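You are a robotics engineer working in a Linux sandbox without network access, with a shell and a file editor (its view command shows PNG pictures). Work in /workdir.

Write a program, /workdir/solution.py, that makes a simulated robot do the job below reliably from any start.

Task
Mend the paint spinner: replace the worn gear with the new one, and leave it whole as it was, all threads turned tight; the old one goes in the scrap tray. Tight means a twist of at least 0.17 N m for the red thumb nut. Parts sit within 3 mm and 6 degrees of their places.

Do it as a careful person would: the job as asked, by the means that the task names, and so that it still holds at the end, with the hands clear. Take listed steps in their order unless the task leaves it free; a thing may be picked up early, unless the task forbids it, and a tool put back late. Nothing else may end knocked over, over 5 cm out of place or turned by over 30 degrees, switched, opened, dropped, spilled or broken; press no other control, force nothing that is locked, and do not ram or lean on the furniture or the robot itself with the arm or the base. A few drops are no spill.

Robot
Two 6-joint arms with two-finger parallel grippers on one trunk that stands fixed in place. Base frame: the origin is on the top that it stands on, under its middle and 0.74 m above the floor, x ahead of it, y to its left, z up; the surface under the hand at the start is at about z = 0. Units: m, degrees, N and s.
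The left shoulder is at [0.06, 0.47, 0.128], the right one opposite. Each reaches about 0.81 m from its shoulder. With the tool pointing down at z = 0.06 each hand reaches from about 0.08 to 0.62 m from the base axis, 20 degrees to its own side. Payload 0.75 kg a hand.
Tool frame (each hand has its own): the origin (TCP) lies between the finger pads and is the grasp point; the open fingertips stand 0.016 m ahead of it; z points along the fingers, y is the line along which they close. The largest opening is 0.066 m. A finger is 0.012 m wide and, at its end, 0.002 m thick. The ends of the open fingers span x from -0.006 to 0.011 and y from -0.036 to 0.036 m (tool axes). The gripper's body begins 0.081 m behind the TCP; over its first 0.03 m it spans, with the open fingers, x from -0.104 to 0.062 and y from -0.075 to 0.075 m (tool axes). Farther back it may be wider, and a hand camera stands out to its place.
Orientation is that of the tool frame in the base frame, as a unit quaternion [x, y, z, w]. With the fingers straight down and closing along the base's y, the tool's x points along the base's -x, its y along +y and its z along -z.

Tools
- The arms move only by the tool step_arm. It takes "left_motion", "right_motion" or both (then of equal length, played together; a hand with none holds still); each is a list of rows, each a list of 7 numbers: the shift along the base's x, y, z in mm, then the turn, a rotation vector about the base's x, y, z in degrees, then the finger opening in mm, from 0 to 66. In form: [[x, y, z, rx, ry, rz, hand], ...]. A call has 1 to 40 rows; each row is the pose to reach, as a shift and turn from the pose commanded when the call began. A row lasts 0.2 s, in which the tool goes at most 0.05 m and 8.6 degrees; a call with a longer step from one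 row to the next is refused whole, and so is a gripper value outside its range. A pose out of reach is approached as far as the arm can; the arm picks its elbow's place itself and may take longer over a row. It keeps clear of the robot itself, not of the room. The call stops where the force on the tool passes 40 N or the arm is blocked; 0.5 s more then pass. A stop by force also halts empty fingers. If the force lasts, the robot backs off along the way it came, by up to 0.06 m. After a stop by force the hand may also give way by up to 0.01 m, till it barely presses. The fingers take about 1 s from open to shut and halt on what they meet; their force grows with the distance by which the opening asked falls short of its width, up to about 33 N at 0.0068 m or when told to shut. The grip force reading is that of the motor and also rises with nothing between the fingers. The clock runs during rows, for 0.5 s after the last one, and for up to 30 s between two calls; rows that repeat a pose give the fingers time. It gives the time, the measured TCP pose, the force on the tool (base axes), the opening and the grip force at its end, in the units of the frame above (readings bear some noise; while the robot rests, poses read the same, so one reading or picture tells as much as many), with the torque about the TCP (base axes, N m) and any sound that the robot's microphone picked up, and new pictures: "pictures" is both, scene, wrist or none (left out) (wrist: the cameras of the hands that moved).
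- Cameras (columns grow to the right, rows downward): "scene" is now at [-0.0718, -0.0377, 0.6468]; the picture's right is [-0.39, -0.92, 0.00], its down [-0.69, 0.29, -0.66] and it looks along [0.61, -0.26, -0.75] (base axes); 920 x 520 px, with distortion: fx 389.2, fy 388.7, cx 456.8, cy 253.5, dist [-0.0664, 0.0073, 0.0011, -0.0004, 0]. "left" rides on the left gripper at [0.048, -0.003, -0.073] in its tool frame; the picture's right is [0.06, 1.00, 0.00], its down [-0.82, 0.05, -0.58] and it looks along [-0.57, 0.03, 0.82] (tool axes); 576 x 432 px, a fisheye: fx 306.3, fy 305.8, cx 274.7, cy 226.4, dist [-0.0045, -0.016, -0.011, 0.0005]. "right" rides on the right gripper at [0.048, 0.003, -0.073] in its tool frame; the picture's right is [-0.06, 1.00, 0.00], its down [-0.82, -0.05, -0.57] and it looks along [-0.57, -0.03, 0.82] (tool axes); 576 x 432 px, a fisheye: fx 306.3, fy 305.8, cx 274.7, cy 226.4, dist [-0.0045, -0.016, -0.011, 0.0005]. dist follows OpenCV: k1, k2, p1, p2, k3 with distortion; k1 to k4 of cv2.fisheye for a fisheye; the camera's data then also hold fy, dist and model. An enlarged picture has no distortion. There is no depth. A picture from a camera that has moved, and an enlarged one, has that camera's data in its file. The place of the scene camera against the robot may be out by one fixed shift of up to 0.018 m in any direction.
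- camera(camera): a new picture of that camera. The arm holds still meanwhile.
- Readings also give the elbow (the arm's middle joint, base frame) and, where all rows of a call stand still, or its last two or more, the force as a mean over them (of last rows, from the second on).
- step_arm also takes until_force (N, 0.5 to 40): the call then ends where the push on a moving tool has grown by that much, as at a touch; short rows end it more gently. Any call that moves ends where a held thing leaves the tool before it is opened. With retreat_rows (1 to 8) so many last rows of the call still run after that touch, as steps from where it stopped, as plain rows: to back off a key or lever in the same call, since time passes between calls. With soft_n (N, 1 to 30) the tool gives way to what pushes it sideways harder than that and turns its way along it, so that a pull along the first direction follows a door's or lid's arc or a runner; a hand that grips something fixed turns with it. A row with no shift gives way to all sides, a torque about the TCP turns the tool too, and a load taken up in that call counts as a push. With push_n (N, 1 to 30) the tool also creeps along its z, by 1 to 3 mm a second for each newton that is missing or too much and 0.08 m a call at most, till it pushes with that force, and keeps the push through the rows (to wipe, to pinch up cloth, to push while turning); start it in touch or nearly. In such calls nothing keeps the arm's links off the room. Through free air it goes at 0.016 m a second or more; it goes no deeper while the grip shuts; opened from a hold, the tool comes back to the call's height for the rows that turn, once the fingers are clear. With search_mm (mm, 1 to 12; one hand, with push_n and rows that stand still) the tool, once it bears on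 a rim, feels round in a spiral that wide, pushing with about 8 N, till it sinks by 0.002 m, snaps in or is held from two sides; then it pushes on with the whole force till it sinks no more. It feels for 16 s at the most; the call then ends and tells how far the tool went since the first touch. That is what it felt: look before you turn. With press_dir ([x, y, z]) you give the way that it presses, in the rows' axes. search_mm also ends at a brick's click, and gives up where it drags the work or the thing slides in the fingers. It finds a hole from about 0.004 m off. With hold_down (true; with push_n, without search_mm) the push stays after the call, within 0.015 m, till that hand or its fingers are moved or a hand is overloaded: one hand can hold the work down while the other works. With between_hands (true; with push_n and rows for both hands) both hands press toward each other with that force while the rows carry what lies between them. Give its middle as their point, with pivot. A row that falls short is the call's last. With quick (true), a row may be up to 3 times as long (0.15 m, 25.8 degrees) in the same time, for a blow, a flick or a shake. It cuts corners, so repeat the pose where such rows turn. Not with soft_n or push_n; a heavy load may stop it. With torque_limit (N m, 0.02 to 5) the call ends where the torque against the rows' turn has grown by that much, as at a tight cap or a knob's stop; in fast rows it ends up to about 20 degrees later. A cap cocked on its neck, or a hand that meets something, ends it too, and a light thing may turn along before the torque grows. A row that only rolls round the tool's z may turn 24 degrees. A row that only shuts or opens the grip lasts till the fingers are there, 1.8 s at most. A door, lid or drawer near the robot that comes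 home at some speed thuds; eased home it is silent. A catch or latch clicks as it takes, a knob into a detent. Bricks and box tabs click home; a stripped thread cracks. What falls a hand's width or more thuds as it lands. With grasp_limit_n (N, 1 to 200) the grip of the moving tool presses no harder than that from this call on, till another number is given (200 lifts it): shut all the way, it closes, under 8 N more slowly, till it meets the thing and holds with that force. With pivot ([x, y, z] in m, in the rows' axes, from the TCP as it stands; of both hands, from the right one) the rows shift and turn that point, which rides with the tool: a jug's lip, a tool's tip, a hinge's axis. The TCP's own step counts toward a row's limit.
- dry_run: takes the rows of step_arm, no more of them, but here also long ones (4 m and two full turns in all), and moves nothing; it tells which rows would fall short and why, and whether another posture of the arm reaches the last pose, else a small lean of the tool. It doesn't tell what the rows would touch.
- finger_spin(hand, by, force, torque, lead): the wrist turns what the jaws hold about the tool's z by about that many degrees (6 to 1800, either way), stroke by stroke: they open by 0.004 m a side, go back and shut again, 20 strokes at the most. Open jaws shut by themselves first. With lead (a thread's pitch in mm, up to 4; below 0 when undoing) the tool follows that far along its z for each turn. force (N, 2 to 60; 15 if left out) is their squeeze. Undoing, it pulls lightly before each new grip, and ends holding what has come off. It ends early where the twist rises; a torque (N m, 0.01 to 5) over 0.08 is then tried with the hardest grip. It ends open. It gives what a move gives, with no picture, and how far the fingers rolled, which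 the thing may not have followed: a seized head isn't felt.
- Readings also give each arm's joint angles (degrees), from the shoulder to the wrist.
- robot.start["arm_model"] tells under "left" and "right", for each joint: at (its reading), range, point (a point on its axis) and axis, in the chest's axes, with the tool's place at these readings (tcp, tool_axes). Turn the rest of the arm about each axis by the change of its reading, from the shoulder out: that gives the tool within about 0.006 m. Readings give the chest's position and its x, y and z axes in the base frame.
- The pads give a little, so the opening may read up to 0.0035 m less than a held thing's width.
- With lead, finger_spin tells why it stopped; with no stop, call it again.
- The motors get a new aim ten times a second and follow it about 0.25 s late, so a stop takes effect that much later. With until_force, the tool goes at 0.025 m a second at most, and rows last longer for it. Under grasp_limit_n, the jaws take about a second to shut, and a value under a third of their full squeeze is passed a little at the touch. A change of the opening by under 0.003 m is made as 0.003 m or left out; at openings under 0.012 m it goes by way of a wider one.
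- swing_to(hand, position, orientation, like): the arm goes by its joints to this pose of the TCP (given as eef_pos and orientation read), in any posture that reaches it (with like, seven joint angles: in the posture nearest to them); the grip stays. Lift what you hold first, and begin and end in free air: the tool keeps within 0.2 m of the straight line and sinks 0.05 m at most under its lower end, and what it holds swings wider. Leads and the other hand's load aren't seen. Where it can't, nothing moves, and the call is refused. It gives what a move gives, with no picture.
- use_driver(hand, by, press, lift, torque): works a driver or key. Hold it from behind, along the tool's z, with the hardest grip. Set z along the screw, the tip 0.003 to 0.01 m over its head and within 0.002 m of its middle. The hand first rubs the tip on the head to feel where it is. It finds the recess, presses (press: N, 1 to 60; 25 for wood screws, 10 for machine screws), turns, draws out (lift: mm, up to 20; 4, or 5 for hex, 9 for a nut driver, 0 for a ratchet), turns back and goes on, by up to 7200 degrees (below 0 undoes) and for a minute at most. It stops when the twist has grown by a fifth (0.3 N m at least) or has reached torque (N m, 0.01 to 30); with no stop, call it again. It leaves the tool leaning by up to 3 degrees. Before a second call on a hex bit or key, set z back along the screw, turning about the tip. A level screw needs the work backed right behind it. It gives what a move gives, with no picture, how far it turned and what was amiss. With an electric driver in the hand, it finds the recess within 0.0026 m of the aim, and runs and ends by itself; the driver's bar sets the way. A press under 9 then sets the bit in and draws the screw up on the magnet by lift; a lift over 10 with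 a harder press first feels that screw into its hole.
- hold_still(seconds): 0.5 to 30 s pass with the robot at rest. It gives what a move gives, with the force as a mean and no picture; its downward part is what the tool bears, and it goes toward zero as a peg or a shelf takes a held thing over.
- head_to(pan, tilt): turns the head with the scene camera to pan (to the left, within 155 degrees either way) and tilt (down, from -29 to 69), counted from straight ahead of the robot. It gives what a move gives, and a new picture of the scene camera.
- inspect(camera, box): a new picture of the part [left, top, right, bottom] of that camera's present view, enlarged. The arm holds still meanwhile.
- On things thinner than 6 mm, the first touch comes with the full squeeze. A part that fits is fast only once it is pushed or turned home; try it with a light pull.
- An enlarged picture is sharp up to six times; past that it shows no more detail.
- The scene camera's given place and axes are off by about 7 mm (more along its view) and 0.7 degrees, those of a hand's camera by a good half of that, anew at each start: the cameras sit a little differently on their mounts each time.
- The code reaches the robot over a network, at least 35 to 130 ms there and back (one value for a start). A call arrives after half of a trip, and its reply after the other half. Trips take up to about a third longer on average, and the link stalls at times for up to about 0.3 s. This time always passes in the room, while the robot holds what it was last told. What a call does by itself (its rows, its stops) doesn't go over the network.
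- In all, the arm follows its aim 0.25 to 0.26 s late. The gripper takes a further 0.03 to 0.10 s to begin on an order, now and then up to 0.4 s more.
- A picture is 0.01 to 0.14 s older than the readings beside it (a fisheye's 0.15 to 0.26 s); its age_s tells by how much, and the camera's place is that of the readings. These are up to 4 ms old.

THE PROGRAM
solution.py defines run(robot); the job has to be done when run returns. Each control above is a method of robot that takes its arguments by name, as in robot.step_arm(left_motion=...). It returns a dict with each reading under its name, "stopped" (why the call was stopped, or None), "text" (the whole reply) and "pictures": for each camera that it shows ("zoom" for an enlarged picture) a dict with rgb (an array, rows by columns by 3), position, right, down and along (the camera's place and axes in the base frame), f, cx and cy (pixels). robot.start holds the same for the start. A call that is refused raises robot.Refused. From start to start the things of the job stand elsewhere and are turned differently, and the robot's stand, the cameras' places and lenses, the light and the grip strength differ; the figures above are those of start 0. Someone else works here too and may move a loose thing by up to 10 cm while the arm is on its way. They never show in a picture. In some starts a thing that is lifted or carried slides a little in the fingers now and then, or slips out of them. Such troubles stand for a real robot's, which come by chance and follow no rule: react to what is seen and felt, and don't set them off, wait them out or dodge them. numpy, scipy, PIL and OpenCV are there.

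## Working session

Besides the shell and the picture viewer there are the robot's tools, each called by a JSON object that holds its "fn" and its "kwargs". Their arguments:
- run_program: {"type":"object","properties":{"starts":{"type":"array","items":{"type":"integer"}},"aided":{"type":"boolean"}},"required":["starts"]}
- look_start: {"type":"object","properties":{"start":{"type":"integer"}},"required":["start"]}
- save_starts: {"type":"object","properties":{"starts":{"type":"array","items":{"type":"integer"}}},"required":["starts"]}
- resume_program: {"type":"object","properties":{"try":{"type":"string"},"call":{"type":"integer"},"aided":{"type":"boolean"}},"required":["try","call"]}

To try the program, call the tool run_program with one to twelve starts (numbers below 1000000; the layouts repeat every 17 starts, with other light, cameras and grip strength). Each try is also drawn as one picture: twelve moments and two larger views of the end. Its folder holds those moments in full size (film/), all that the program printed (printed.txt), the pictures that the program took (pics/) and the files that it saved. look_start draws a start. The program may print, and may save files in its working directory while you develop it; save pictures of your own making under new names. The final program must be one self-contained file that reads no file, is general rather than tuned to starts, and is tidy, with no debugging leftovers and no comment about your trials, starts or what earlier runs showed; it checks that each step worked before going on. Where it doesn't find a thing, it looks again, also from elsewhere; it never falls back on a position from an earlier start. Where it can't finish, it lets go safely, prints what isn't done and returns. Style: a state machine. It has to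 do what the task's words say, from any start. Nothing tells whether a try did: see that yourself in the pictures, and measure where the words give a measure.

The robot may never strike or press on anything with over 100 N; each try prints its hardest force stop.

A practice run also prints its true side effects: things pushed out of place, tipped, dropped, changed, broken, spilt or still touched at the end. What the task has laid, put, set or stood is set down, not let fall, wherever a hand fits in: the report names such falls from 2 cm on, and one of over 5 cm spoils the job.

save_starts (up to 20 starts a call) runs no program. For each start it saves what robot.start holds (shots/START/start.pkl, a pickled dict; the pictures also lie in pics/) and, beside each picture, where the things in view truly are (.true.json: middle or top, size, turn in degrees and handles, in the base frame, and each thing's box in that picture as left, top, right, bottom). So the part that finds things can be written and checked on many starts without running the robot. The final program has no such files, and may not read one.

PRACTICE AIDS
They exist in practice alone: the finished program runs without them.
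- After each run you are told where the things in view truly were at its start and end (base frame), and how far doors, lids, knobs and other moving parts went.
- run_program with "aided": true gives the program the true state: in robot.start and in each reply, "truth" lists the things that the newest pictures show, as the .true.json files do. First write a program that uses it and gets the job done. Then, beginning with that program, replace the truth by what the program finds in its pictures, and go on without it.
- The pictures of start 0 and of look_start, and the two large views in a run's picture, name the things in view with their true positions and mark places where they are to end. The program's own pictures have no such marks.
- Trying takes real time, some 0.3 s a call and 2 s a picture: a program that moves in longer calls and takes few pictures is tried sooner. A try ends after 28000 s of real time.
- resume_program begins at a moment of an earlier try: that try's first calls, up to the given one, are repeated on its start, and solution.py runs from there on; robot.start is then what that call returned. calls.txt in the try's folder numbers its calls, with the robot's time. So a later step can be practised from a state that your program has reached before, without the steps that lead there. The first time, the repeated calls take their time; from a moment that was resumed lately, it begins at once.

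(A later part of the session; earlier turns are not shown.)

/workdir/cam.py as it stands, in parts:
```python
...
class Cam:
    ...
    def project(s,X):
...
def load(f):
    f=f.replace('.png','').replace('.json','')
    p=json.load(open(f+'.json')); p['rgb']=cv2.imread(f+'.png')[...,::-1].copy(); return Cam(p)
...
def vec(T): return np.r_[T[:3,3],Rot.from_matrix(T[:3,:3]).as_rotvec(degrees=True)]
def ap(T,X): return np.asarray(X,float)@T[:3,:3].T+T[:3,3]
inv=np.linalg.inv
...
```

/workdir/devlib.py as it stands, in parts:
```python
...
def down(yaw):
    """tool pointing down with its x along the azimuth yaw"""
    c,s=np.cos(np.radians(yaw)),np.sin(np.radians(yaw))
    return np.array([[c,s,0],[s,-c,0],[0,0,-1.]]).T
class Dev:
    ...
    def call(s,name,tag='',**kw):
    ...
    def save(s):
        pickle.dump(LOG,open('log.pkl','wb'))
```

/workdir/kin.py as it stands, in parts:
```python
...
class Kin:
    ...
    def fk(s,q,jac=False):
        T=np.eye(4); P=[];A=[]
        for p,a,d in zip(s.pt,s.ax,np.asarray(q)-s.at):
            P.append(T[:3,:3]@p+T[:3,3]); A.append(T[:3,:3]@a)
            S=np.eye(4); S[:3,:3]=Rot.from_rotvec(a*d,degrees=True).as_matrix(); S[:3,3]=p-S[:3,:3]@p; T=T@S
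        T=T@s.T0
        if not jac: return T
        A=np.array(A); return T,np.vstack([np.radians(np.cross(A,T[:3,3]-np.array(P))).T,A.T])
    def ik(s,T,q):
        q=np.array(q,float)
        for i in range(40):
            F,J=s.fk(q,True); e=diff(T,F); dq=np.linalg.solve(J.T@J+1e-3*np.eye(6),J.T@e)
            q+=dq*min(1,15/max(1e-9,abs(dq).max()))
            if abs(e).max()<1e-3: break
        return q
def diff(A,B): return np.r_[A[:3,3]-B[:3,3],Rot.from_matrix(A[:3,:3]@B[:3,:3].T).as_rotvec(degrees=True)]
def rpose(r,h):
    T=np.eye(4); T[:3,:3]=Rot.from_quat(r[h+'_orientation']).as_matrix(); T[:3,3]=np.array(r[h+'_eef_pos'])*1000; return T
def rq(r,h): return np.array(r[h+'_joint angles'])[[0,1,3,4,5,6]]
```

```bash
cd /workdir; cat dev2.py dev3.py e10.py plot.py tools_sheet.py
```

```text
np.set_printoptions(precision=2,suppress=True,linewidth=170)
def add(T,d):
    T=T.copy(); T[:3,3]+=d[:3]; T[:3,:3]=Rot.from_rotvec(d[3:],degrees=True).as_matrix()@T[:3,:3]; return T
def tool(x,y,z,yaw):
    T=np.eye(4); T[:3,:3]=down(yaw); T[:3,3]=[x,y,z]; return T
AMP=np.array([0.7,1.1,0.9,0.5,0.6,0.8])
class Arm:
    def __init__(s,D,h,st):
        s.D=D; s.h=h
        s.K=Kin(st['arm_model'][h],np.array(st['chest position']))
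        s.C=rpose(st,h); s.C[:3,:3]=down(180); s.bias=np.zeros(6); s.w=66.
        s.X=inv(rpose(st,h))@Cam(st['pictures'][h]).T
    def T(s): return rpose(s.D.last,s.h)
    def q(s): return s.K.ik(s.T(),rq(s.D.last,s.h))
    def send(s,Ts,tag='',**kw):
        rows=[[float(x) for x in diff(T,s.C)]+[s.w] for T in Ts]
        r=s.D.call('step_arm',tag=tag,**{s.h+'_motion':rows},**kw); s.C=Ts[-1].copy()
        if r['stopped']: print('STOPPED',s.D.n,r['stopped']); s.C=add(s.T(),s.bias)
        return r
    def line(s,T,step=25,A=None):
        A=s.C if A is None else A
        d=diff(T,A); n=max(1,int(np.ceil(max(np.linalg.norm(d[:3])/step,np.linalg.norm(d[3:])/8))))
        return [add(A,d*k/n) for k in range(1,n+1)]
    def go(s,T,step=25,hold=0,**kw):
        C=add(T,s.bias); return s.send(s.line(C,step)+[C]*hold,**kw)
    def settle(s,T,tol=1.0,it=3,step=25):
        for k in range(it):
            C=add(T,s.bias); q=s.K.ik(C,s.q()); L=s.line(C,step)
            if len(L)>28: s.send(L); L=[]
            s.send(L+[s.K.fk(q+AMP*(1-0.08*i)*(-1)**i) for i in range(10)]+[C,C])
            e=diff(T,s.T()); s.bias+=e*(1 if k==0 else 0.7); print('settle',s.D.n,e)
            if np.linalg.norm(e[:2])<tol and abs(e[2])<1.5*tol and abs(e[3:]).max()<0.6: break
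    def grip(s,w,n=5,**kw):
        s.w=w; r=s.send([s.C]*n,**kw); s.show('grip'); return r
    def show(s,tag=''):
        r=s.D.last; h=s.h
        print(tag,s.D.n,r['clock'],s.T()[:3,3],'cmd-read',diff(s.C,s.T())-s.bias,'F',r[h+'_ft_force'],'T',r[h+'_wrist_torque'],'w',r[h+'_width'],r[h+'_gripper_force'],r['stopped'])
    def pic(s,box=None,tag=''):
        r=s.D.call('camera',camera=s.h,tag=tag) if box is None else s.D.call('inspect',camera=s.h,box=box,tag=tag)
        return Cam(r['pictures'][s.h if box is None else 'zoom'])
def calibrate(A,c,yaw):
    obs=[]
    for dy in (-80,80,0):
        A.go(tool(c[0],c[1],135,yaw+dy),hold=3)
        cam=A.pic(); T,ok,d,e=fit_dots(cam,c[:2],13)
        W=cam.T@T; a=np.degrees(np.arctan2(W[1,0],W[0,0])); T=T@se3([0,0,0,0,0,30*round((yaw-a)/30)])
        obs.append((cam.T@inv(A.X),T))
    P0=obs[-1][0]@A.X@obs[-1][1]
    def f(v):
        X=se3(v[:6])@A.X; P=P0@se3(v[6:])
        return np.concatenate([diff(Tt@X@T,P)/[.15,.15,.15,.06,.06,.06] for Tt,T in obs]+[v[:6]/[4,4,4,.6,.6,.6]])
    r=least_squares(f,np.zeros(12)); print('handeye',r.x[:6],'res',r.fun)
    A.X=se3(r.x[:6])@A.X; P=P0@se3(r.x[6:]); print('platter',vec(P))
    return P@se3([0,0,-62,0,0,0])
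def checkpoint(D,name,S):
    st=dict(S); D_=[(a,a.D) for a in S.values() if isinstance(a,Arm)]
    out={k:({kk:vv for kk,vv in v.__dict__.items() if kk not in('D','K')} if isinstance(v,Arm) else v) for k,v in S.items()}
    out['n']=D.n
    pickle.dump(out,open(f'ck_{name}.pkl','wb')); print('CHECKPOINT',name,D.n)
def restore(robot,f,start):
    st=pickle.load(open(f'/workdir/shots/{start}/start.pkl','rb')); D=Dev.__new__(Dev); D.r=robot; D.last=robot.start; D.truth={}
    S=pickle.load(open(f,'rb')); D.n=S.pop('n')
    for k in ('L','R'):
        a=Arm(D,S[k]['h'],st); a.__dict__.update(S[k]); S[k]=a
    return D,S
def scene_zoom(D,p,half=60):
    c=Cam(D.call('camera',camera='scene')['pictures']['scene']) if not hasattr(D,'sc') else D.sc
    D.sc=c; u=c.project(ap(inv(c.T),p)); k=c.fx/np.linalg.norm(c.T[:3,3]-p)*half
    return D.call('inspect',camera='scene',box=[int(u[0]-k*1.77),int(u[1]-k),int(u[0]+k*1.77),int(u[1]+k)])
def tr(D,*names):
    for n in names:
        t=D.truth.get(n); print('   truth',n,t and (t['centre'],t['yaw'],t['tilt'],t['foot_top_z']))
def roll(A,deg,rise=0,step=20,**kw):
    n=int(np.ceil(abs(deg)/step)); C=A.C.copy(); rows=[]
    for k in range(1,n+1):
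        rows.append([float(x) for x in np.r_[-C[:3,2]*rise*k/n,-C[:3,2]*deg*k/n]]+[A.w])
    r=A.D.call('step_arm',**{A.h+'_motion':rows},**kw)
    A.C=add(C,np.array(rows[-1][:6]))
    if r['stopped']: print('STOPPED',r['stopped']); A.C=add(A.T(),A.bias)
    A.show('roll %d q7 %.1f'%(deg,r[A.h+'_joint angles'][6])); return r
def setdown(A,x,y,z,yaw,high,name,opening,B=np.eye(4)):
    """z: TCP height at touch"""
    A.go(tool(x,y,high,yaw),step=40)
    A.go(tool(x,y,z+12,yaw),hold=2); A.show('above'); A.pic()
    for k in range(9):
        A.send([add(A.C,np.r_[0,0,-3,0,0,0])]); A.show('down')
        if A.C[2,3]-A.bias[2]-A.T()[2,3]<-9: break
    A.pic(); tr(A.D,name)
    A.grip(opening,n=1)
    A.go(tool(x,y,z+50,yaw),hold=2); A.pic(); A.pic([150,50,400,300]); tr(A.D,name)
class Arm2(Arm):
    def __init__(s,D,h,st):
        Arm.__init__(s,D,h,st); s.play=np.zeros(6); s.bias=np.zeros(6); s.goal=s.T(); s.qg=s.q()
    def reach(s,q): return np.linalg.norm(s.K.fk(q)[:2,3]-s.K.pt[1][:2])/1000
    def band(s,q): return np.array([.28,1.7*s.reach(q),.5,.17,.22,.35])
    def sag(s,q): return np.array([0,3.1*s.reach(q)-.35,.55,0,0,0])
    def aim(s,T,extra=0):
        q=s.K.ik(add(T,s.bias),s.qg); s.play=np.clip(s.play+(q-s.qg)/0.12,-1,1); s.qg=q; s.goal=T
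        return s.K.fk(q-s.sag(q)+s.band(q)*s.play+extra)
    def swing(s,T):
        C=s.aim(T)
        s.D.call('swing_to',hand=s.h,position=[float(x) for x in C[:3,3]/1000],orientation=[float(x) for x in Rot.from_matrix(C[:3,:3]).as_quat()]); s.C=C
    def rows(s,T,step):
        d=diff(T,s.goal); n=max(1,int(np.ceil(max(np.linalg.norm(d[:3])/step,np.linalg.norm(d[3:])/6.5)))); G=s.goal
        return [s.aim(add(G,d*k/n)) for k in range(1,n+1)]
    def go(s,T,step=25,hold=0,**kw):
        L=s.rows(T,step); return s.send(L+[L[-1]]*hold,**kw)
    def dither(s,n=8,top=2.2):
        q=s.qg; s.play[:]=0; b=s.band(q)
        return [s.K.fk(q-s.sag(q)+(b*0.8+(top-0.8)*np.array([.3,.45,.4,.3,.3,.35])*(1-i/n))*(-1)**i) for i in range(n)]+[s.K.fk(q-s.sag(q))]
    def settle(s,T,tol=1.0,it=3,step=25,n=8,quiet=False):
        for k in range(it):
            s.send(s.rows(T,step)+s.dither(n))
            e=diff(T,s.T()); s.bias=s.bias+0.6*e
            if not quiet: print('settle',s.D.n,e)
            if np.linalg.norm(e[:2])<tol and abs(e[2])<1.5*tol and abs(e[3:]).max()<0.6: break
        return e
    def show(s,tag=''):
        r=s.D.last; h=s.h
        print(tag,s.D.n,r['clock'],s.T()[:3,3],'err',diff(s.T(),s.goal),'F',r[h+'_ft_force'],'T',r[h+'_wrist_torque'],'w',r[h+'_width'],r[h+'_gripper_force'],r['stopped'])
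def run(robot):
    D=Dev(robot); R=Arm2(D,'right',robot.start); L=Arm2(D,'left',robot.start)
    L.swing(tool(250,300,200,150)); out=[]
    T=tool(300,-50,135,-100); R.swing(T)
    q=R.qg.copy(); qc=q-R.sag(q)
    R.send([R.K.fk(qc+np.array([.7,1.2,.9,.5,.6,.8])*(1-i/12)*(-1)**i) for i in range(13) for _ in (0,1)])
    for j,st in ((0,.1),(1,.2),(2,.15),(3,.08),(4,.08)):
        for k in list(range(1,10))+list(range(8,-10,-1))+[0]:
            d=np.zeros(6); d[j]=k*st
            R.send([R.K.fk(qc+d)]); out.append((j,qc+d,R.T(),rq(D.last,'right'),R.q()))
    pickle.dump(out,open('out.pkl','wb'))
import numpy as np, cv2
COL=[(255,0,0),(0,160,0),(0,0,255),(200,0,200),(0,160,200),(0,0,0),(120,120,120)]
def plot(series,w=900,h=300,title=''):
    im=np.full((h,w,3),255,np.uint8); lo=min(np.min(s) for s in series); hi=max(np.max(s) for s in series)+1e-9
    Y=lambda v:int(h-15-(v-lo)/(hi-lo)*(h-30))
    for v in np.linspace(lo,hi,5): cv2.line(im,(0,Y(v)),(w,Y(v)),(230,230,230)); cv2.putText(im,'%.2f'%v,(0,Y(v)),0,0.4,(0,0,0))
    for s,c in zip(series,COL):
        p=np.array([[40+i*(w-50)/max(1,len(s)-1),Y(v)] for i,v in enumerate(s)],np.int32); cv2.polylines(im,[p],False,c,1,cv2.LINE_AA)
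    cv2.putText(im,title,(60,12),0,0.45,(0,0,0)); return im
import sys, numpy as np, cv2
def sheet(files, out, cols=3, scale=1.0):
    ims=[cv2.imread(f) for f in files]
    h=max(i.shape[0] for i in ims); w=max(i.shape[1] for i in ims)
    rows=(len(ims)+cols-1)//cols
    S=np.zeros((rows*h,cols*w,3),np.uint8)
    for k,(i,f) in enumerate(zip(ims,files)):
        i=i.copy()
        cv2.putText(i,'/'.join(f.split('/')[-3:]).replace('pics/',''),(5,18),0,0.55,(0,255,255),1)
        S[(k//cols)*h:(k//cols)*h+i.shape[0],(k%cols)*w:(k%cols)*w+i.shape[1]]=i
    S=cv2.resize(S,None,fx=scale,fy=scale,interpolation=cv2.INTER_AREA)
    cv2.imwrite(out,S)
if __name__=='__main__':
    sheet(sys.argv[4:],sys.argv[1],int(sys.argv[2]),float(sys.argv[3]))
```

View /workdir/view/joints.png

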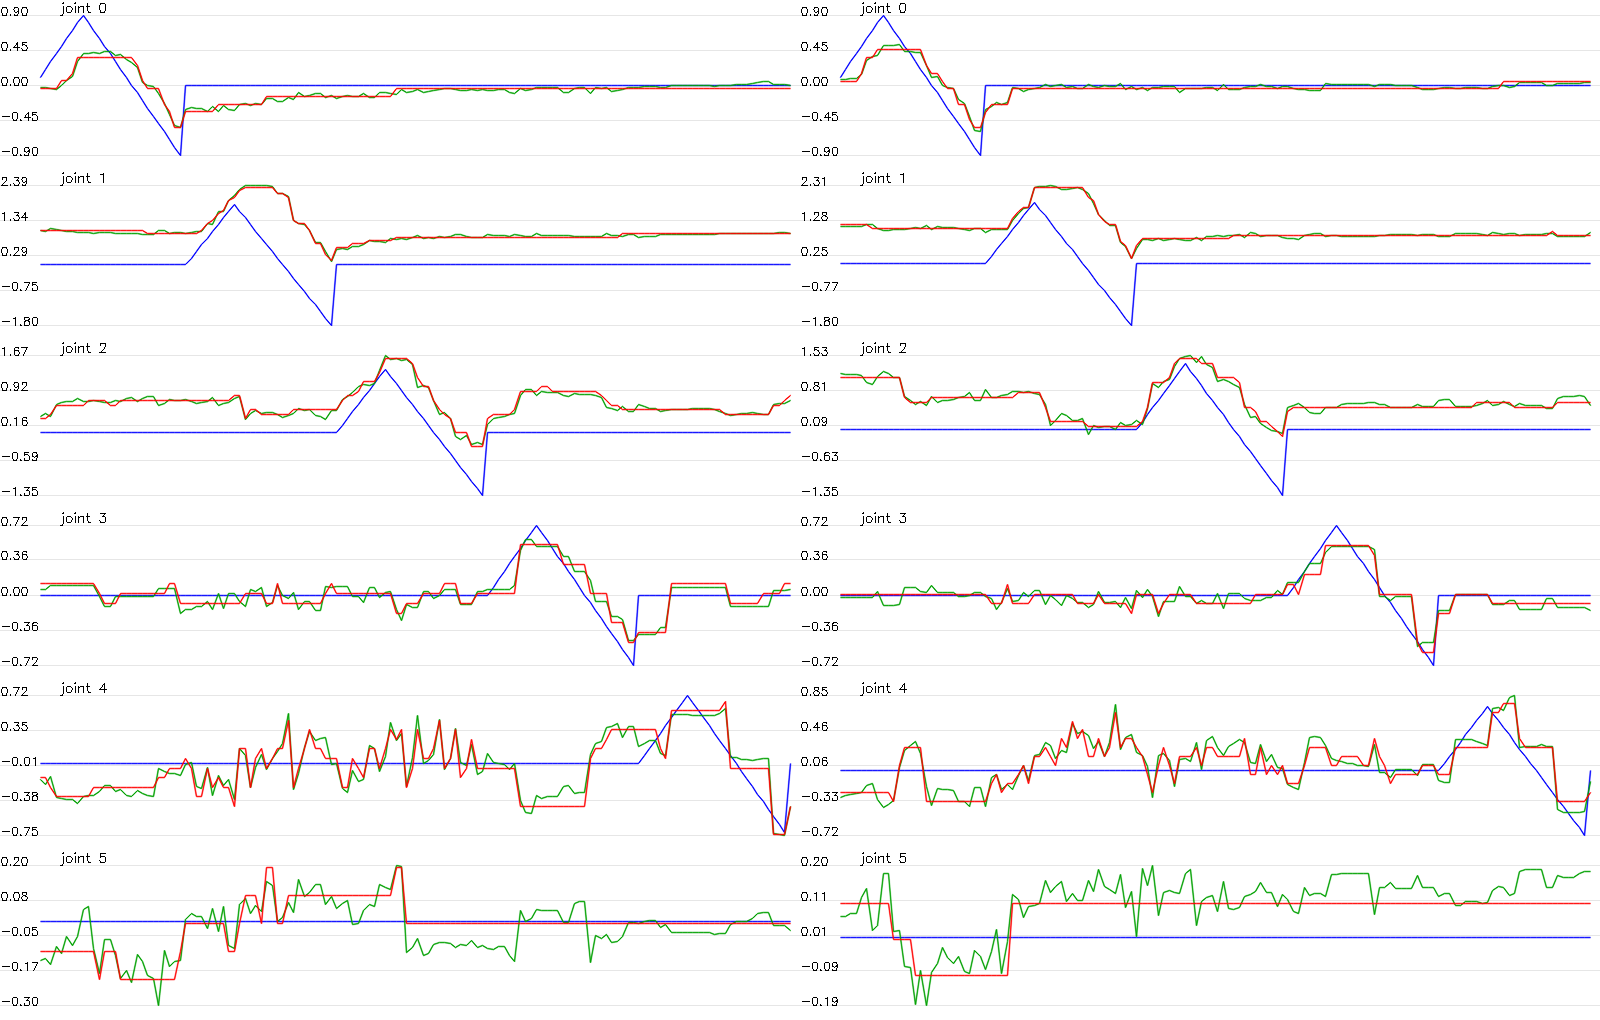

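```bash
cd /workdir; python tools_sheet.py view/s.png 3 1.0 runs/009_start0/pics/{147_zoom,150_right,151_zoom,154_right,155_zoom,136_right}.png 2>&1 || ls runs/009_start0/pics; cat shots/0/pics/000_scene.true.json | head -c 5000
```

```text
{"time_s": 0.0, "things": [{"name": "paint spinner base", "centre": [0.298, -0.077, 0.049], "size": [0.16, 0.16, 0.081], "yaw": -97.0, "tilt": 0, "foot_top_z": [0.008, 0.089], "box": [356, 309, 443, 374]}, {"name": "new gear", "centre": [0.44, -0.135, 0.019], "size": [0.042, 0.042, 0.021], "yaw": -151.0, "tilt": 0, "foot_top_z": [0.008, 0.029], "box": [396, 261, 417, 278]}, {"name": "grey platter", "centre": [0.298, -0.077, 0.068], "size": [0.16, 0.16, 0.02], "yaw": -97.0, "tilt": 0, "foot_top_z": [0.058, 0.078], "box": [351, 281, 443, 362]}, {"name": "red thumb nut", "centre": [0.298, -0.077, 0.085], "size": [0.025, 0.025, 0.014], "yaw": -97.0, "tilt": 0, "foot_top_z": [0.078, 0.092], "box": [388, 303, 403, 318]}, {"name": "spinner scrap", "top": [0.303, -0.295, 0.012], "size": [0.104, 0.104], "yaw": -70.0}, {"name": "scrap tray", "centre": [0.303, -0.295, 0.021], "size": [0.11, 0.11, 0.026], "yaw": -70.0, "tilt": 0, "foot_top_z": [0.008, 0.034], "box": [467, 258, 541, 324]}, {"name": "brown work board", "centre": [0.35, -0.132, 0.004], "size": [0.76, 0.3, 0.008], "yaw": -90.0, "tilt": 0, "foot_top_z": [0.0, 0.008], "box": [217, 207, 621, 458]}, {"name": "leaflet", "centre": [0.627, -0.014, 0.133], "size": [0.42, 0.193, 0.265], "yaw": -92.0, "tilt": 0, "foot_top_z": [0.0, 0.265], "box": [183, 98, 430, 287]}]}
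```

View /workdir/view/s.png

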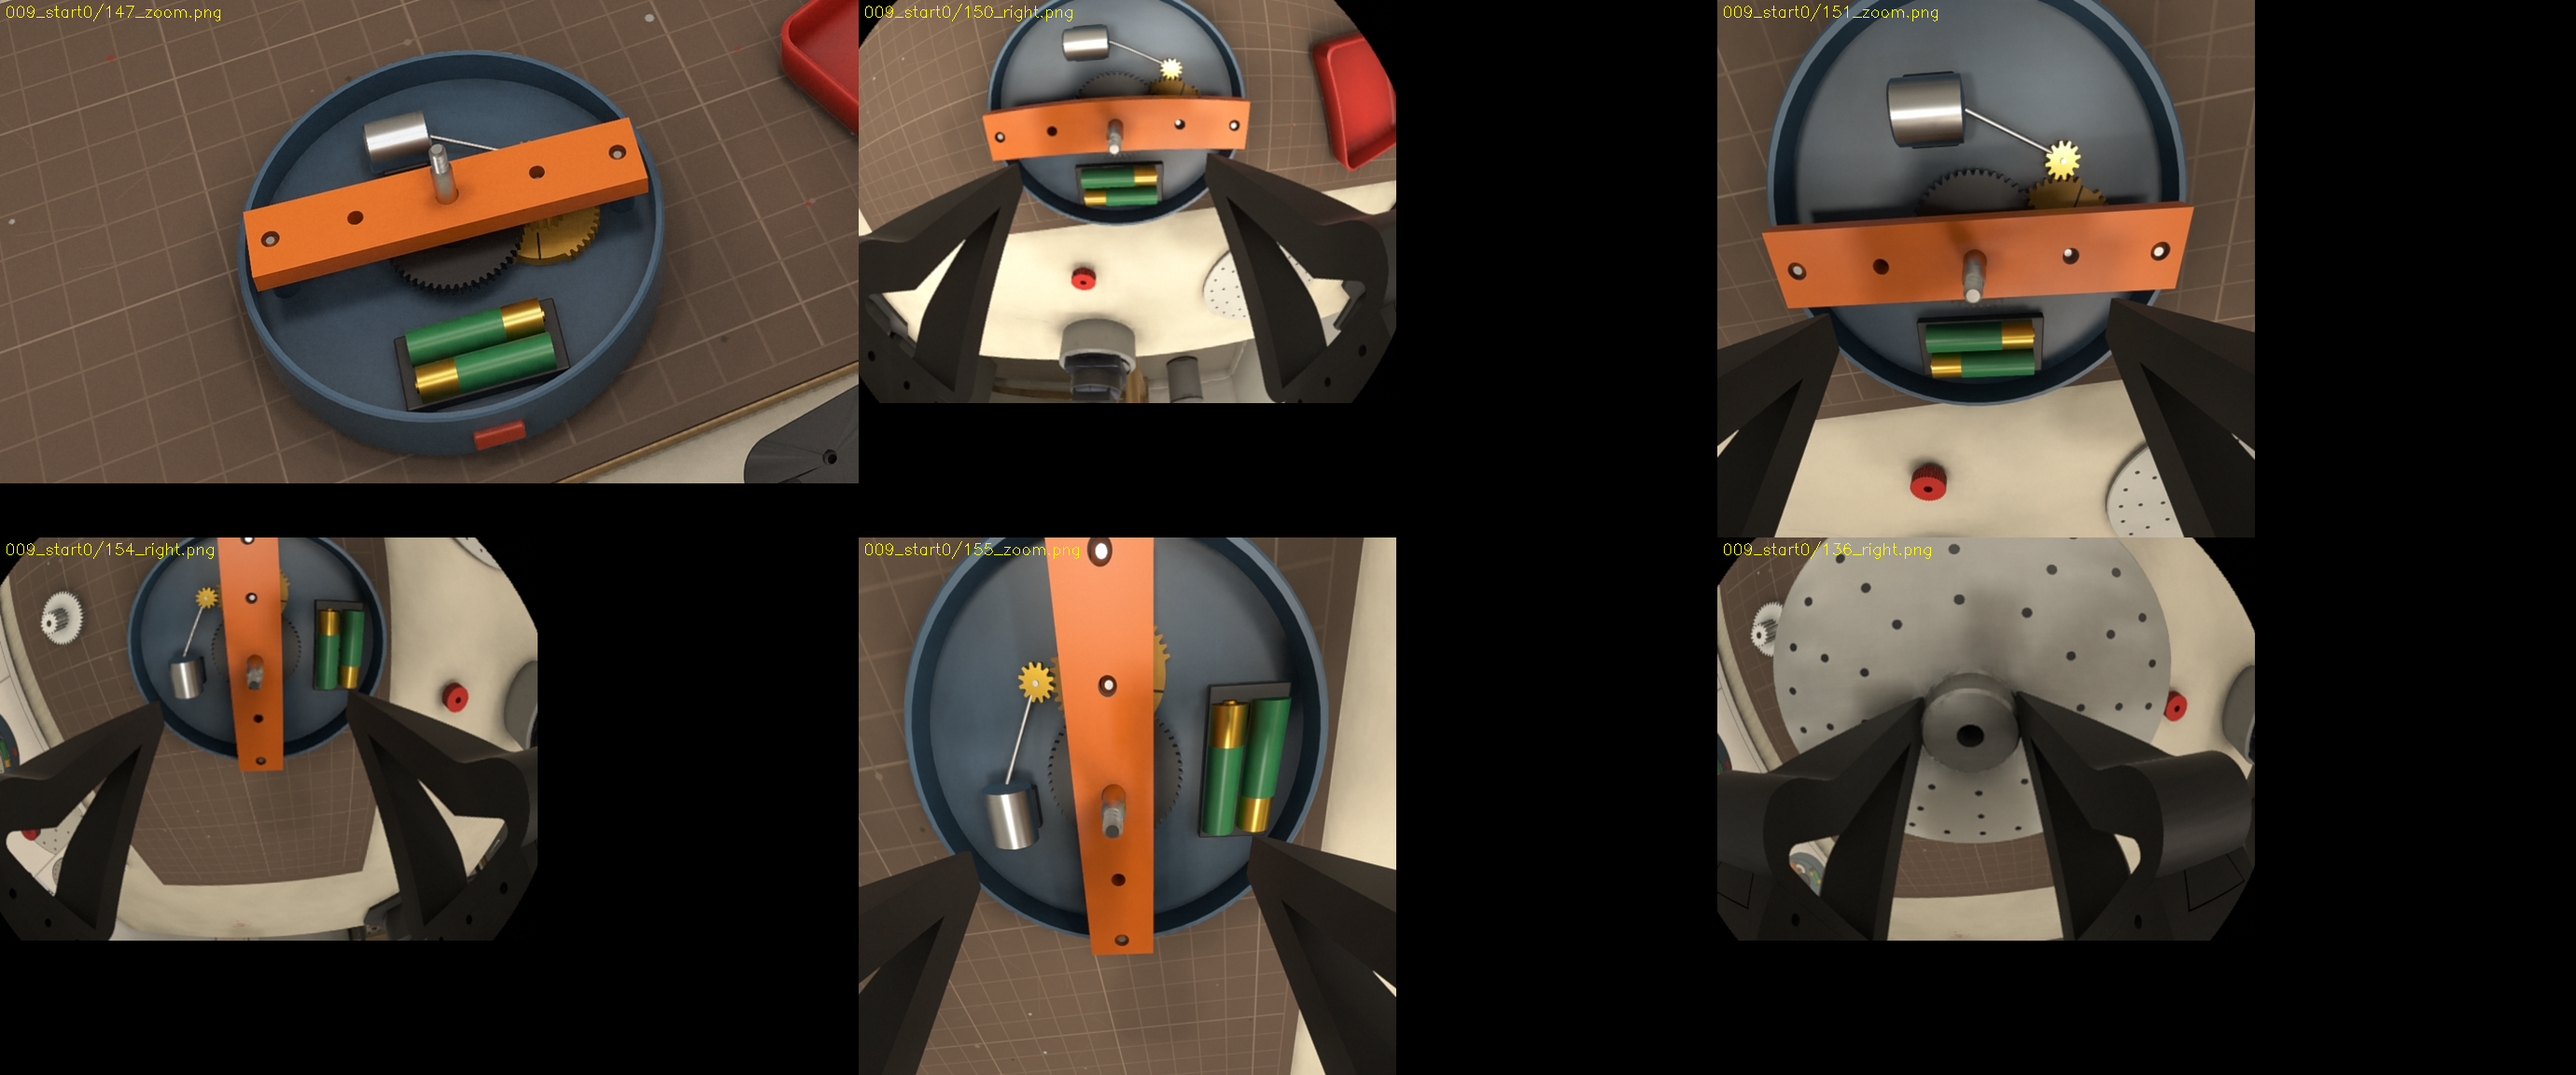

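```bash
cd /workdir; python - <<'E'
import json,numpy as np,pickle
for i in range(17):
    t={x['name']:x for x in json.load(open(f'shots/{i}/pics/000_scene.true.json'))['things']}
    st=pickle.load(open(f'shots/{i}/start.pkl','rb'))
    f=lambda n:np.array(t[n]['centre'][:2])*1000 if n in t else np.array([np.nan]*2)
    s,g,tr,b=f('paint spinner base'),f('new gear'),f('scrap tray'),f('brown work board')
    R=np.array([60,-470]);L=np.array([60,470]);n=np.linalg.norm
    y=t['paint spinner base']['yaw']; p=s+33*np.array([np.cos(np.radians(y)),np.sin(np.radians(y))])
    print(i,'sp',s,y,'dR %.0f pin %.0f dL %.0f'%(n(s-R),n(p-R),n(s-L)),'gear',g,'%.0f'%n(g-R),'tray',tr,'%.0f'%n(tr-R),t['scrap tray']['yaw'],'board',b,t['brown work board']['yaw'],[k for k in t if k not in('paint spinner base','new gear','grey platter','red thumb nut','spinner scrap','scrap tray','brown work board','leaflet')])
m=st['arm_model']['right']; print({k:np.round(v,3).tolist() for k,v in m.items()})
E
python tools_sheet.py view/s.png 3 0.7 shots/{1,3,6,8,10,13}/pics/000_scene.png
```

```text
0 sp [298. -77.] -97.0 dR 459 pin 430 dL 597 gear [ 440. -135.] 507 tray [ 303. -295.] 299 -70.0 board [ 350. -132.] -90.0 []
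1 sp [408. -30.] -80.0 dR 561 pin 540 dL 609 gear [ 396. -226.] 415 tray [ 371. -323.] 344 -90.0 board [353. -48.] -90.0 []
2 sp [308. -48.] -76.0 dR 489 pin 466 dL 574 gear [458. -72.] 563 tray [ 275. -300.] 274 49.0 board [338. -69.] -90.0 []
3 sp [397. -27.] -92.0 dR 557 pin 530 dL 600 gear [ 400. -162.] 459 tray [ 370. -279.] 364 -88.0 board [342.  -5.] -88.0 []
4 sp [334. -30.] -90.0 dR 518 pin 491 dL 570 gear [ 380. -195.] 422 tray [ 345. -384.] 298 -91.0 board [ 331. -109.] -91.0 []
5 sp [324. -63.] -41.0 dR 485 pin 482 dL 595 gear [ 406. -258.] 406 tray [ 353. -366.] 311 -90.0 board [331. -91.] -90.0 []
6 sp [277.  -9.] -58.0 dR 510 pin 492 dL 526 gear [ 416. -181.] 459 tray [ 360. -306.] 342 -88.0 board [332. -32.] -88.0 []
7 sp [361.  34.] -102.0 dR 587 pin 556 dL 530 gear [ 402. -108.] 498 tray [ 273. -184.] 357 11.0 board [337. -50.] -92.0 []
8 sp [308. -44.] -92.0 dR 493 pin 464 dL 571 gear [435. -18.] 587 tray [ 335. -288.] 330 -36.0 board [349. -55.] -89.0 []
9 sp [377.  34.] -76.0 dR 595 pin 573 dL 539 gear [ 352. -132.] 447 tray [ 249. -232.] 304 -21.0 board [328. -39.] -94.0 []Traceback (most recent call last):
  File "<stdin>", line 9, in <module>
KeyError: 'brown work board'
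```

View /workdir/view/s.png

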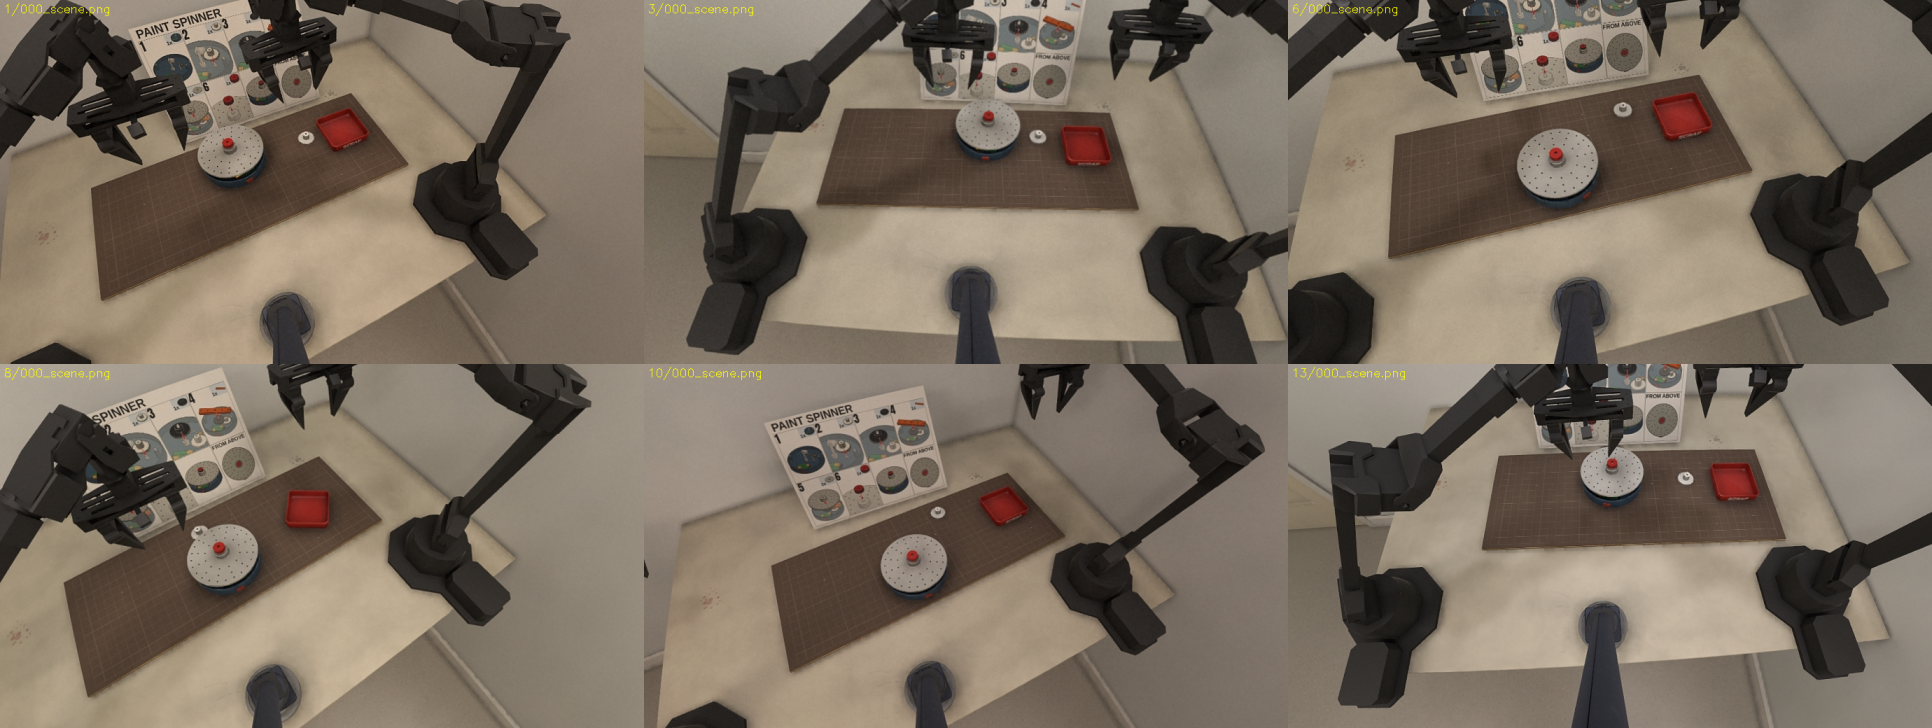

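```bash
cd /workdir; python - <<'E'
import json,numpy as np,pickle
for i in range(10,17):
    t={x['name']:x for x in json.load(open(f'shots/{i}/pics/000_scene.true.json'))['things']}
    st=pickle.load(open(f'shots/{i}/start.pkl','rb'))
    f=lambda n:np.array(t[n]['centre'][:2])*1000 if n in t else np.array([np.nan]*2)
    s,g,tr,b=f('paint spinner base'),f('new gear'),f('scrap tray'),f('brown work board')
    R=np.array([60,-470]);L=np.array([60,470]);n=np.linalg.norm
    y=t['paint spinner base']['yaw']; p=s+33*np.array([np.cos(np.radians(y)),np.sin(np.radians(y))])
    print(i,'sp',s,y,'dR %.0f pin %.0f dL %.0f'%(n(s-R),n(p-R),n(s-L)),'gear',g,'%.0f'%n(g-R),'tray',tr,'%.0f'%n(tr-R),t['scrap tray']['yaw'],'board',b)
m=st['arm_model']['right']; print({k:np.round(v,3).tolist() for k,v in m.items()})
E
cat e7.py | head -60; tail -30 runs/009_start0/calls.txt
```

```text
10 sp [271. -68.] -88.0 dR 454 pin 426 dL 578 gear [ 429. -192.] 462 tray [ 363. -376.] 317 -87.0 board [nan nan]
11 sp [361.  11.] -115.0 dR 567 pin 535 dL 549 gear [ 336. -131.] 437 tray [ 304. -275.] 312 174.0 board [347. -29.]
12 sp [301. -31.] -61.0 dR 501 pin 484 dL 556 gear [ 338. -251.] 354 tray [ 348. -362.] 308 -89.0 board [325. -88.]
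13 sp [378. -43.] -103.0 dR 532 pin 502 dL 604 gear [ 380. -246.] 391 tray [ 356. -370.] 312 -91.0 board [342. -95.]
14 sp [363. -27.] -69.0 dR 537 pin 519 dL 582 gear [ 356. -191.] 407 tray [ 313. -328.] 290 4.0 board [322. -83.]
15 sp [305.  -2.] -125.0 dR 528 pin 496 dL 532 gear [ 417. -163.] 471 tray [ 347. -344.] 313 -91.0 board [331. -69.]
16 sp [381.  10.] -69.0 dR 577 pin 559 dL 561 gear [ 332. -159.] 413 tray [ 353. -276.] 351 118.0 board [345. -35.]
def run(robot):
    t0=time.time()
    D,S=restore(robot,'/workdir/runs/008_start0/ck_nut3_6.pkl',0); R=S['R']; B=S['B']; c=S['c']
    D.last=D.call('hold_still',seconds=0.5)
    R.send(R.line(add(R.C,np.r_[0,0,25,0,0,0]),5)); R.show('lift'); print('t',time.time()-t0)
    roll(R,-130,step=24)
    R.pic([150,100,400,350]); tr(D,'red thumb nut')
    setdown(R,130,-20,18,-95,130,'red thumb nut',44); print('t',time.time()-t0)
    R.go(tool(130,-20,130,-95)); R.w=46
    R.settle(B@tool(0,0,112,0),it=2); R.pic(); R.pic([150,100,400,350]);scene_zoom(D,np.r_[c[:2],75])
    R.settle(B@tool(0,0,80,0),step=8)
    R.grip(0,n=1,grasp_limit_n=25); R.pic(); R.pic([150,100,400,350])
    checkpoint(D,'plat',S); print('t',time.time()-t0)
    R.send(R.line(add(R.C,np.r_[0,0,50,0,0,0]),5)+[add(R.C,np.r_[0,0,50,0,0,0])]*2); R.show('lift'); R.pic(); tr(D,'grey platter','paint spinner base')
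    setdown(R,80,-220,22,-95,135,'grey platter',50); print('t',time.time()-t0)
    scene_zoom(D,np.r_[c[:2],45],90); print(D.truth)
    R.go(tool(80,-220,130,-95)); R.w=66
    for dy in (90,0):
        R.go(B@tool(0,0,125,dy),hold=3); R.pic(); R.pic([130,20,430,320])
    checkpoint(D,'open',S); print('t',time.time()-t0)
    D.save()
98 145.2 s step_arm
99 148.4 s step_arm
100 148.5 s camera
101 148.6 s inspect
102 148.7 s camera
103 148.8 s inspect
104 152.7 s step_arm
105 155.9 s step_arm
106 157.1 s step_arm
107 157.2 s camera
108 157.3 s inspect
109 160.3 s step_arm
110 160.4 s camera
111 162.4 s step_arm
112 164.4 s step_arm
113 164.5 s camera
114 165.3 s step_arm
115 165.4 s camera
116 166.4 s step_arm
117 167.8 s step_arm
118 167.9 s camera
119 168.0 s inspect
120 168.1 s inspect
121 169.3 s step_arm
122 172.8 s step_arm
123 172.8 s camera
124 172.9 s inspect
125 176.5 s step_arm
126 176.6 s camera
127 176.7 s inspectTraceback (most recent call last):
  File "<stdin>", line 10, in <module>
    return _wrapfunc(a, 'round', decimals=decimals, out=out)
    return _wrapit(obj, method, *args, **kwds)
    result = getattr(arr, method)(*args, **kwds)
numpy._core._exceptions._UFuncOutputCastingError: Cannot cast ufunc 'multiply' output from dtype('float64') to dtype('bool') with casting rule 'same_kind'
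```

```bash
cd /workdir; cat > dev4.py <<'E'
np.set_printoptions(precision=2,suppress=True,linewidth=170)
def add(T,d):
    T=T.copy(); T[:3,3]+=d[:3]; T[:3,:3]=Rot.from_rotvec(d[3:],degrees=True).as_matrix()@T[:3,:3]; return T
def tool(x,y,z,yaw):
    T=np.eye(4); T[:3,:3]=down(yaw); T[:3,3]=[x,y,z]; return T
def up(T,z): return add(T,np.r_[0,0,z,0,0,0])
AMP=np.array([0.7,1.1,0.9,0.5,0.6,0.8])
class Arm:
    def __init__(s,D,h,st):
        s.D=D; s.h=h
        s.K=Kin(st['arm_model'][h],np.array(st['chest position']))
        s.w=66.; s.X=inv(rpose(st,h))@Cam(st['pictures'][h]).T
        s.play=np.zeros(6); s.trim=np.zeros(6); s.goal=s.T(); s.qg=s.q(); s.C=s.T()
    def T(s): return rpose(s.D.last,s.h)
    def q(s): return s.K.ik(s.T(),rq(s.D.last,s.h))
    def reach(s,q): return np.linalg.norm(s.K.fk(q)[:2,3]-s.K.pt[1][:2])/1000
    def band(s,q): return np.array([.28,1.7*s.reach(q),.5,.17,.22,.35])
    def sag(s,q): return np.array([0,3.1*s.reach(q)-.35,.55,0,0,0])-s.trim
    def aim(s,T):
        q=s.K.ik(T,s.qg); s.play=np.clip(s.play+(q-s.qg)/0.12,-1,1); s.qg=q; s.goal=T
        return s.K.fk(q-s.sag(q)+s.band(q)*s.play)
    def send(s,Ts,tag='',**kw):
        while len(Ts)>40: s.send(Ts[:40],**kw); Ts=Ts[40:]
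        rows=[[float(x) for x in diff(T,s.C)]+[s.w] for T in Ts]
        r=s.D.call('step_arm',tag=tag,**{s.h+'_motion':rows},**kw); s.C=Ts[-1].copy()
        if r['stopped']: print('STOPPED',s.D.n,r['stopped']); s.goal=s.T(); s.qg=s.q(); s.C=s.K.fk(s.qg-s.sag(s.qg))
        return r
    def swing(s,T):
        C=s.aim(T)
        s.D.call('swing_to',hand=s.h,position=[float(x) for x in C[:3,3]/1000],orientation=[float(x) for x in Rot.from_matrix(C[:3,:3]).as_quat()]); s.C=C
    def rows(s,T,step):
        d=diff(T,s.goal); n=max(1,int(np.ceil(max(np.linalg.norm(d[:3])/step,np.linalg.norm(d[3:])/6.)))); G=s.goal
        return [s.aim(add(G,d*k/n)) for k in range(1,n+1)]
    def go(s,T,step=25,hold=0,**kw):
        L=s.rows(T,step); return s.send(L+[L[-1]]*hold,**kw)
    def dither(s,n=10):
        q=s.qg-s.sag(s.qg); s.play[:]=0
        return [s.K.fk(q+AMP*(1-0.8*i/n)*(-1)**i) for i in range(n)]+[s.K.fk(q)]
    def settle(s,T,tol=1.0,it=3,step=25,n=10,quiet=False):
        for k in range(it):
            s.send(s.rows(T,step)+s.dither(n))
            e=diff(T,s.T()); s.trim=s.trim+0.6*np.clip(s.qg-s.q(),-.6,.6)
            if not quiet: print('settle',s.D.n,e)
            if np.linalg.norm(e[:2])<tol and abs(e[2])<2*tol and abs(e[3:]).max()<0.8: break
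        return e
    def grip(s,w,n=1,**kw):
        s.w=w; r=s.send([s.C]*n,**kw); s.show('grip'); return r
    def show(s,tag=''):
        r=s.D.last; h=s.h
        print(tag,s.D.n,r['clock'],s.T()[:3,3],'err',diff(s.T(),s.goal),'F',r[h+'_ft_force'],'w',r[h+'_width'],r[h+'_gripper_force'],r['stopped'] or '')
    def pic(s,box=None,tag=''):
        r=s.D.call('camera',camera=s.h,tag=tag) if box is None else s.D.call('inspect',camera=s.h,box=box,tag=tag)
        return Cam(r['pictures'][s.h if box is None else 'zoom'])
def checkpoint(D,name,S):
    out={k:({kk:vv for kk,vv in v.__dict__.items() if kk not in('D','K')} if isinstance(v,Arm) else v) for k,v in S.items()}
    out['n']=D.n
    pickle.dump(out,open(f'ck_{name}.pkl','wb')); print('CHECKPOINT',name,D.n); D.save()
def restore(robot,f,start):
    st=pickle.load(open(f'/workdir/shots/{start}/start.pkl','rb')); D=Dev.__new__(Dev); D.r=robot; D.last=robot.start; D.truth={}
    S=pickle.load(open(f,'rb')); D.n=S.pop('n'); D.call('hold_still',seconds=0.5)
    for k in ('L','R'):
        a=Arm(D,S[k]['h'],st); a.__dict__.update(S[k]); S[k]=a
    return D,S
def scene_zoom(D,p,half=60):
    c=Cam(D.call('camera',camera='scene')['pictures']['scene']) if not hasattr(D,'sc') else D.sc
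    D.sc=c; u=c.project(ap(inv(c.T),p)); k=c.fx/np.linalg.norm(c.T[:3,3]-p)*half
    return D.call('inspect',camera='scene',box=[int(u[0]-k*1.77),int(u[1]-k),int(u[0]+k*1.77),int(u[1]+k)])
def tr(D,*names):
    for n in D.truth:
        if any(k in n for k in names):
            t=D.truth[n]; print('   truth',n,t['centre'],t['yaw'],t['tilt'],t['foot_top_z'])
E
cat > e11.py <<'E'
def run(robot):
    t0=time.time()
    D,S=restore(robot,'/workdir/runs/009_start0/ck_open.pkl',0); R=S['R']; B=S['B']; c=S['c']
    print(vec(B)); R.swing(B@tool(0,0,125,0))
    Z=[150,60,410,320]
    def take(T,opening,high,name,force=20):
        R.w=opening
        R.settle(up(T,high),it=2); R.pic()
        R.go(T,step=8); R.show('down'); R.pic(); R.pic(Z)
        R.grip(0,grasp_limit_n=force); R.pic(Z)
        R.go(up(T,high),step=5,hold=2); R.show('lift'); R.pic(); R.pic(Z); tr(D,name,'base')
    def put(T,opening,high,name):
        G=R.goal.copy(); G[2,3]=high; R.go(G)
        G=T.copy(); G[2,3]=high; R.go(G,step=35)
        R.go(up(T,10)); R.go(up(T,-4),step=4,hold=1); R.show('set'); R.pic(Z); tr(D,name)
        R.grip(opening); R.go(up(T,60),hold=2); R.pic(); R.pic(Z); tr(D,name); R.go(G)
    take(B@tool(0,0,61,0),46,50,'bridge')
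    put(tool(110,-90,13,-170),46,125,'bridge')
    R.go(B@tool(0,0,125,0),step=35,hold=2); R.pic(); R.pic(Z); scene_zoom(D,np.r_[c[:2],45],90)
    print('t',time.time()-t0)
    take(B@tool(0,0,56,0),40,65,'black')
    put(tool(420,-220,32,-95),40,125,'black')
    R.go(B@tool(33,0,115,0),step=35,hold=2); R.pic(); R.pic(Z); scene_zoom(D,np.r_[c[:2],45],90)
    print('t',time.time()-t0)
    take(B@tool(33,0,52,0),36,45,'worn')
    put(tool(303,-295,39,-95),36,110,'worn')
    R.w=66
    R.go(B@tool(33,0,115,0),step=35,hold=2); R.pic(); R.pic(Z); scene_zoom(D,np.r_[c[:2],45],90)
    R.go(B@tool(33,0,115,90),step=35,hold=2); R.pic(); R.pic(Z)
    R.go(B@tool(33,0,115,0),step=35,hold=2)
    checkpoint(D,'empty',S); print('t',time.time()-t0)
E
cat devlib.py kin.py cam.py dev4.py e11.py > solution.py; python -c "
import pickle;S=pickle.load(open('runs/009_start0/ck_open.pkl','rb'));print(S.keys(),S['R'].keys(),S['B'],S['c'])"
```

```text
dict_keys(['L', 'R', 'B', 'c', 'n']) dict_keys(['h', 'C', 'bias', 'w', 'X']) [[-1.66413073e-01  9.85994060e-01  1.10635770e-02  2.95777161e+02]
 [-9.86035264e-01 -1.66472067e-01  4.63780173e-03 -7.83421963e+01]
 [ 6.41462148e-03 -1.01372862e-02  9.99928041e-01  2.06818526e+00]
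 [ 0.00000000e+00  0.00000000e+00  0.00000000e+00  1.00000000e+00]] [298. -77.  49.]
```

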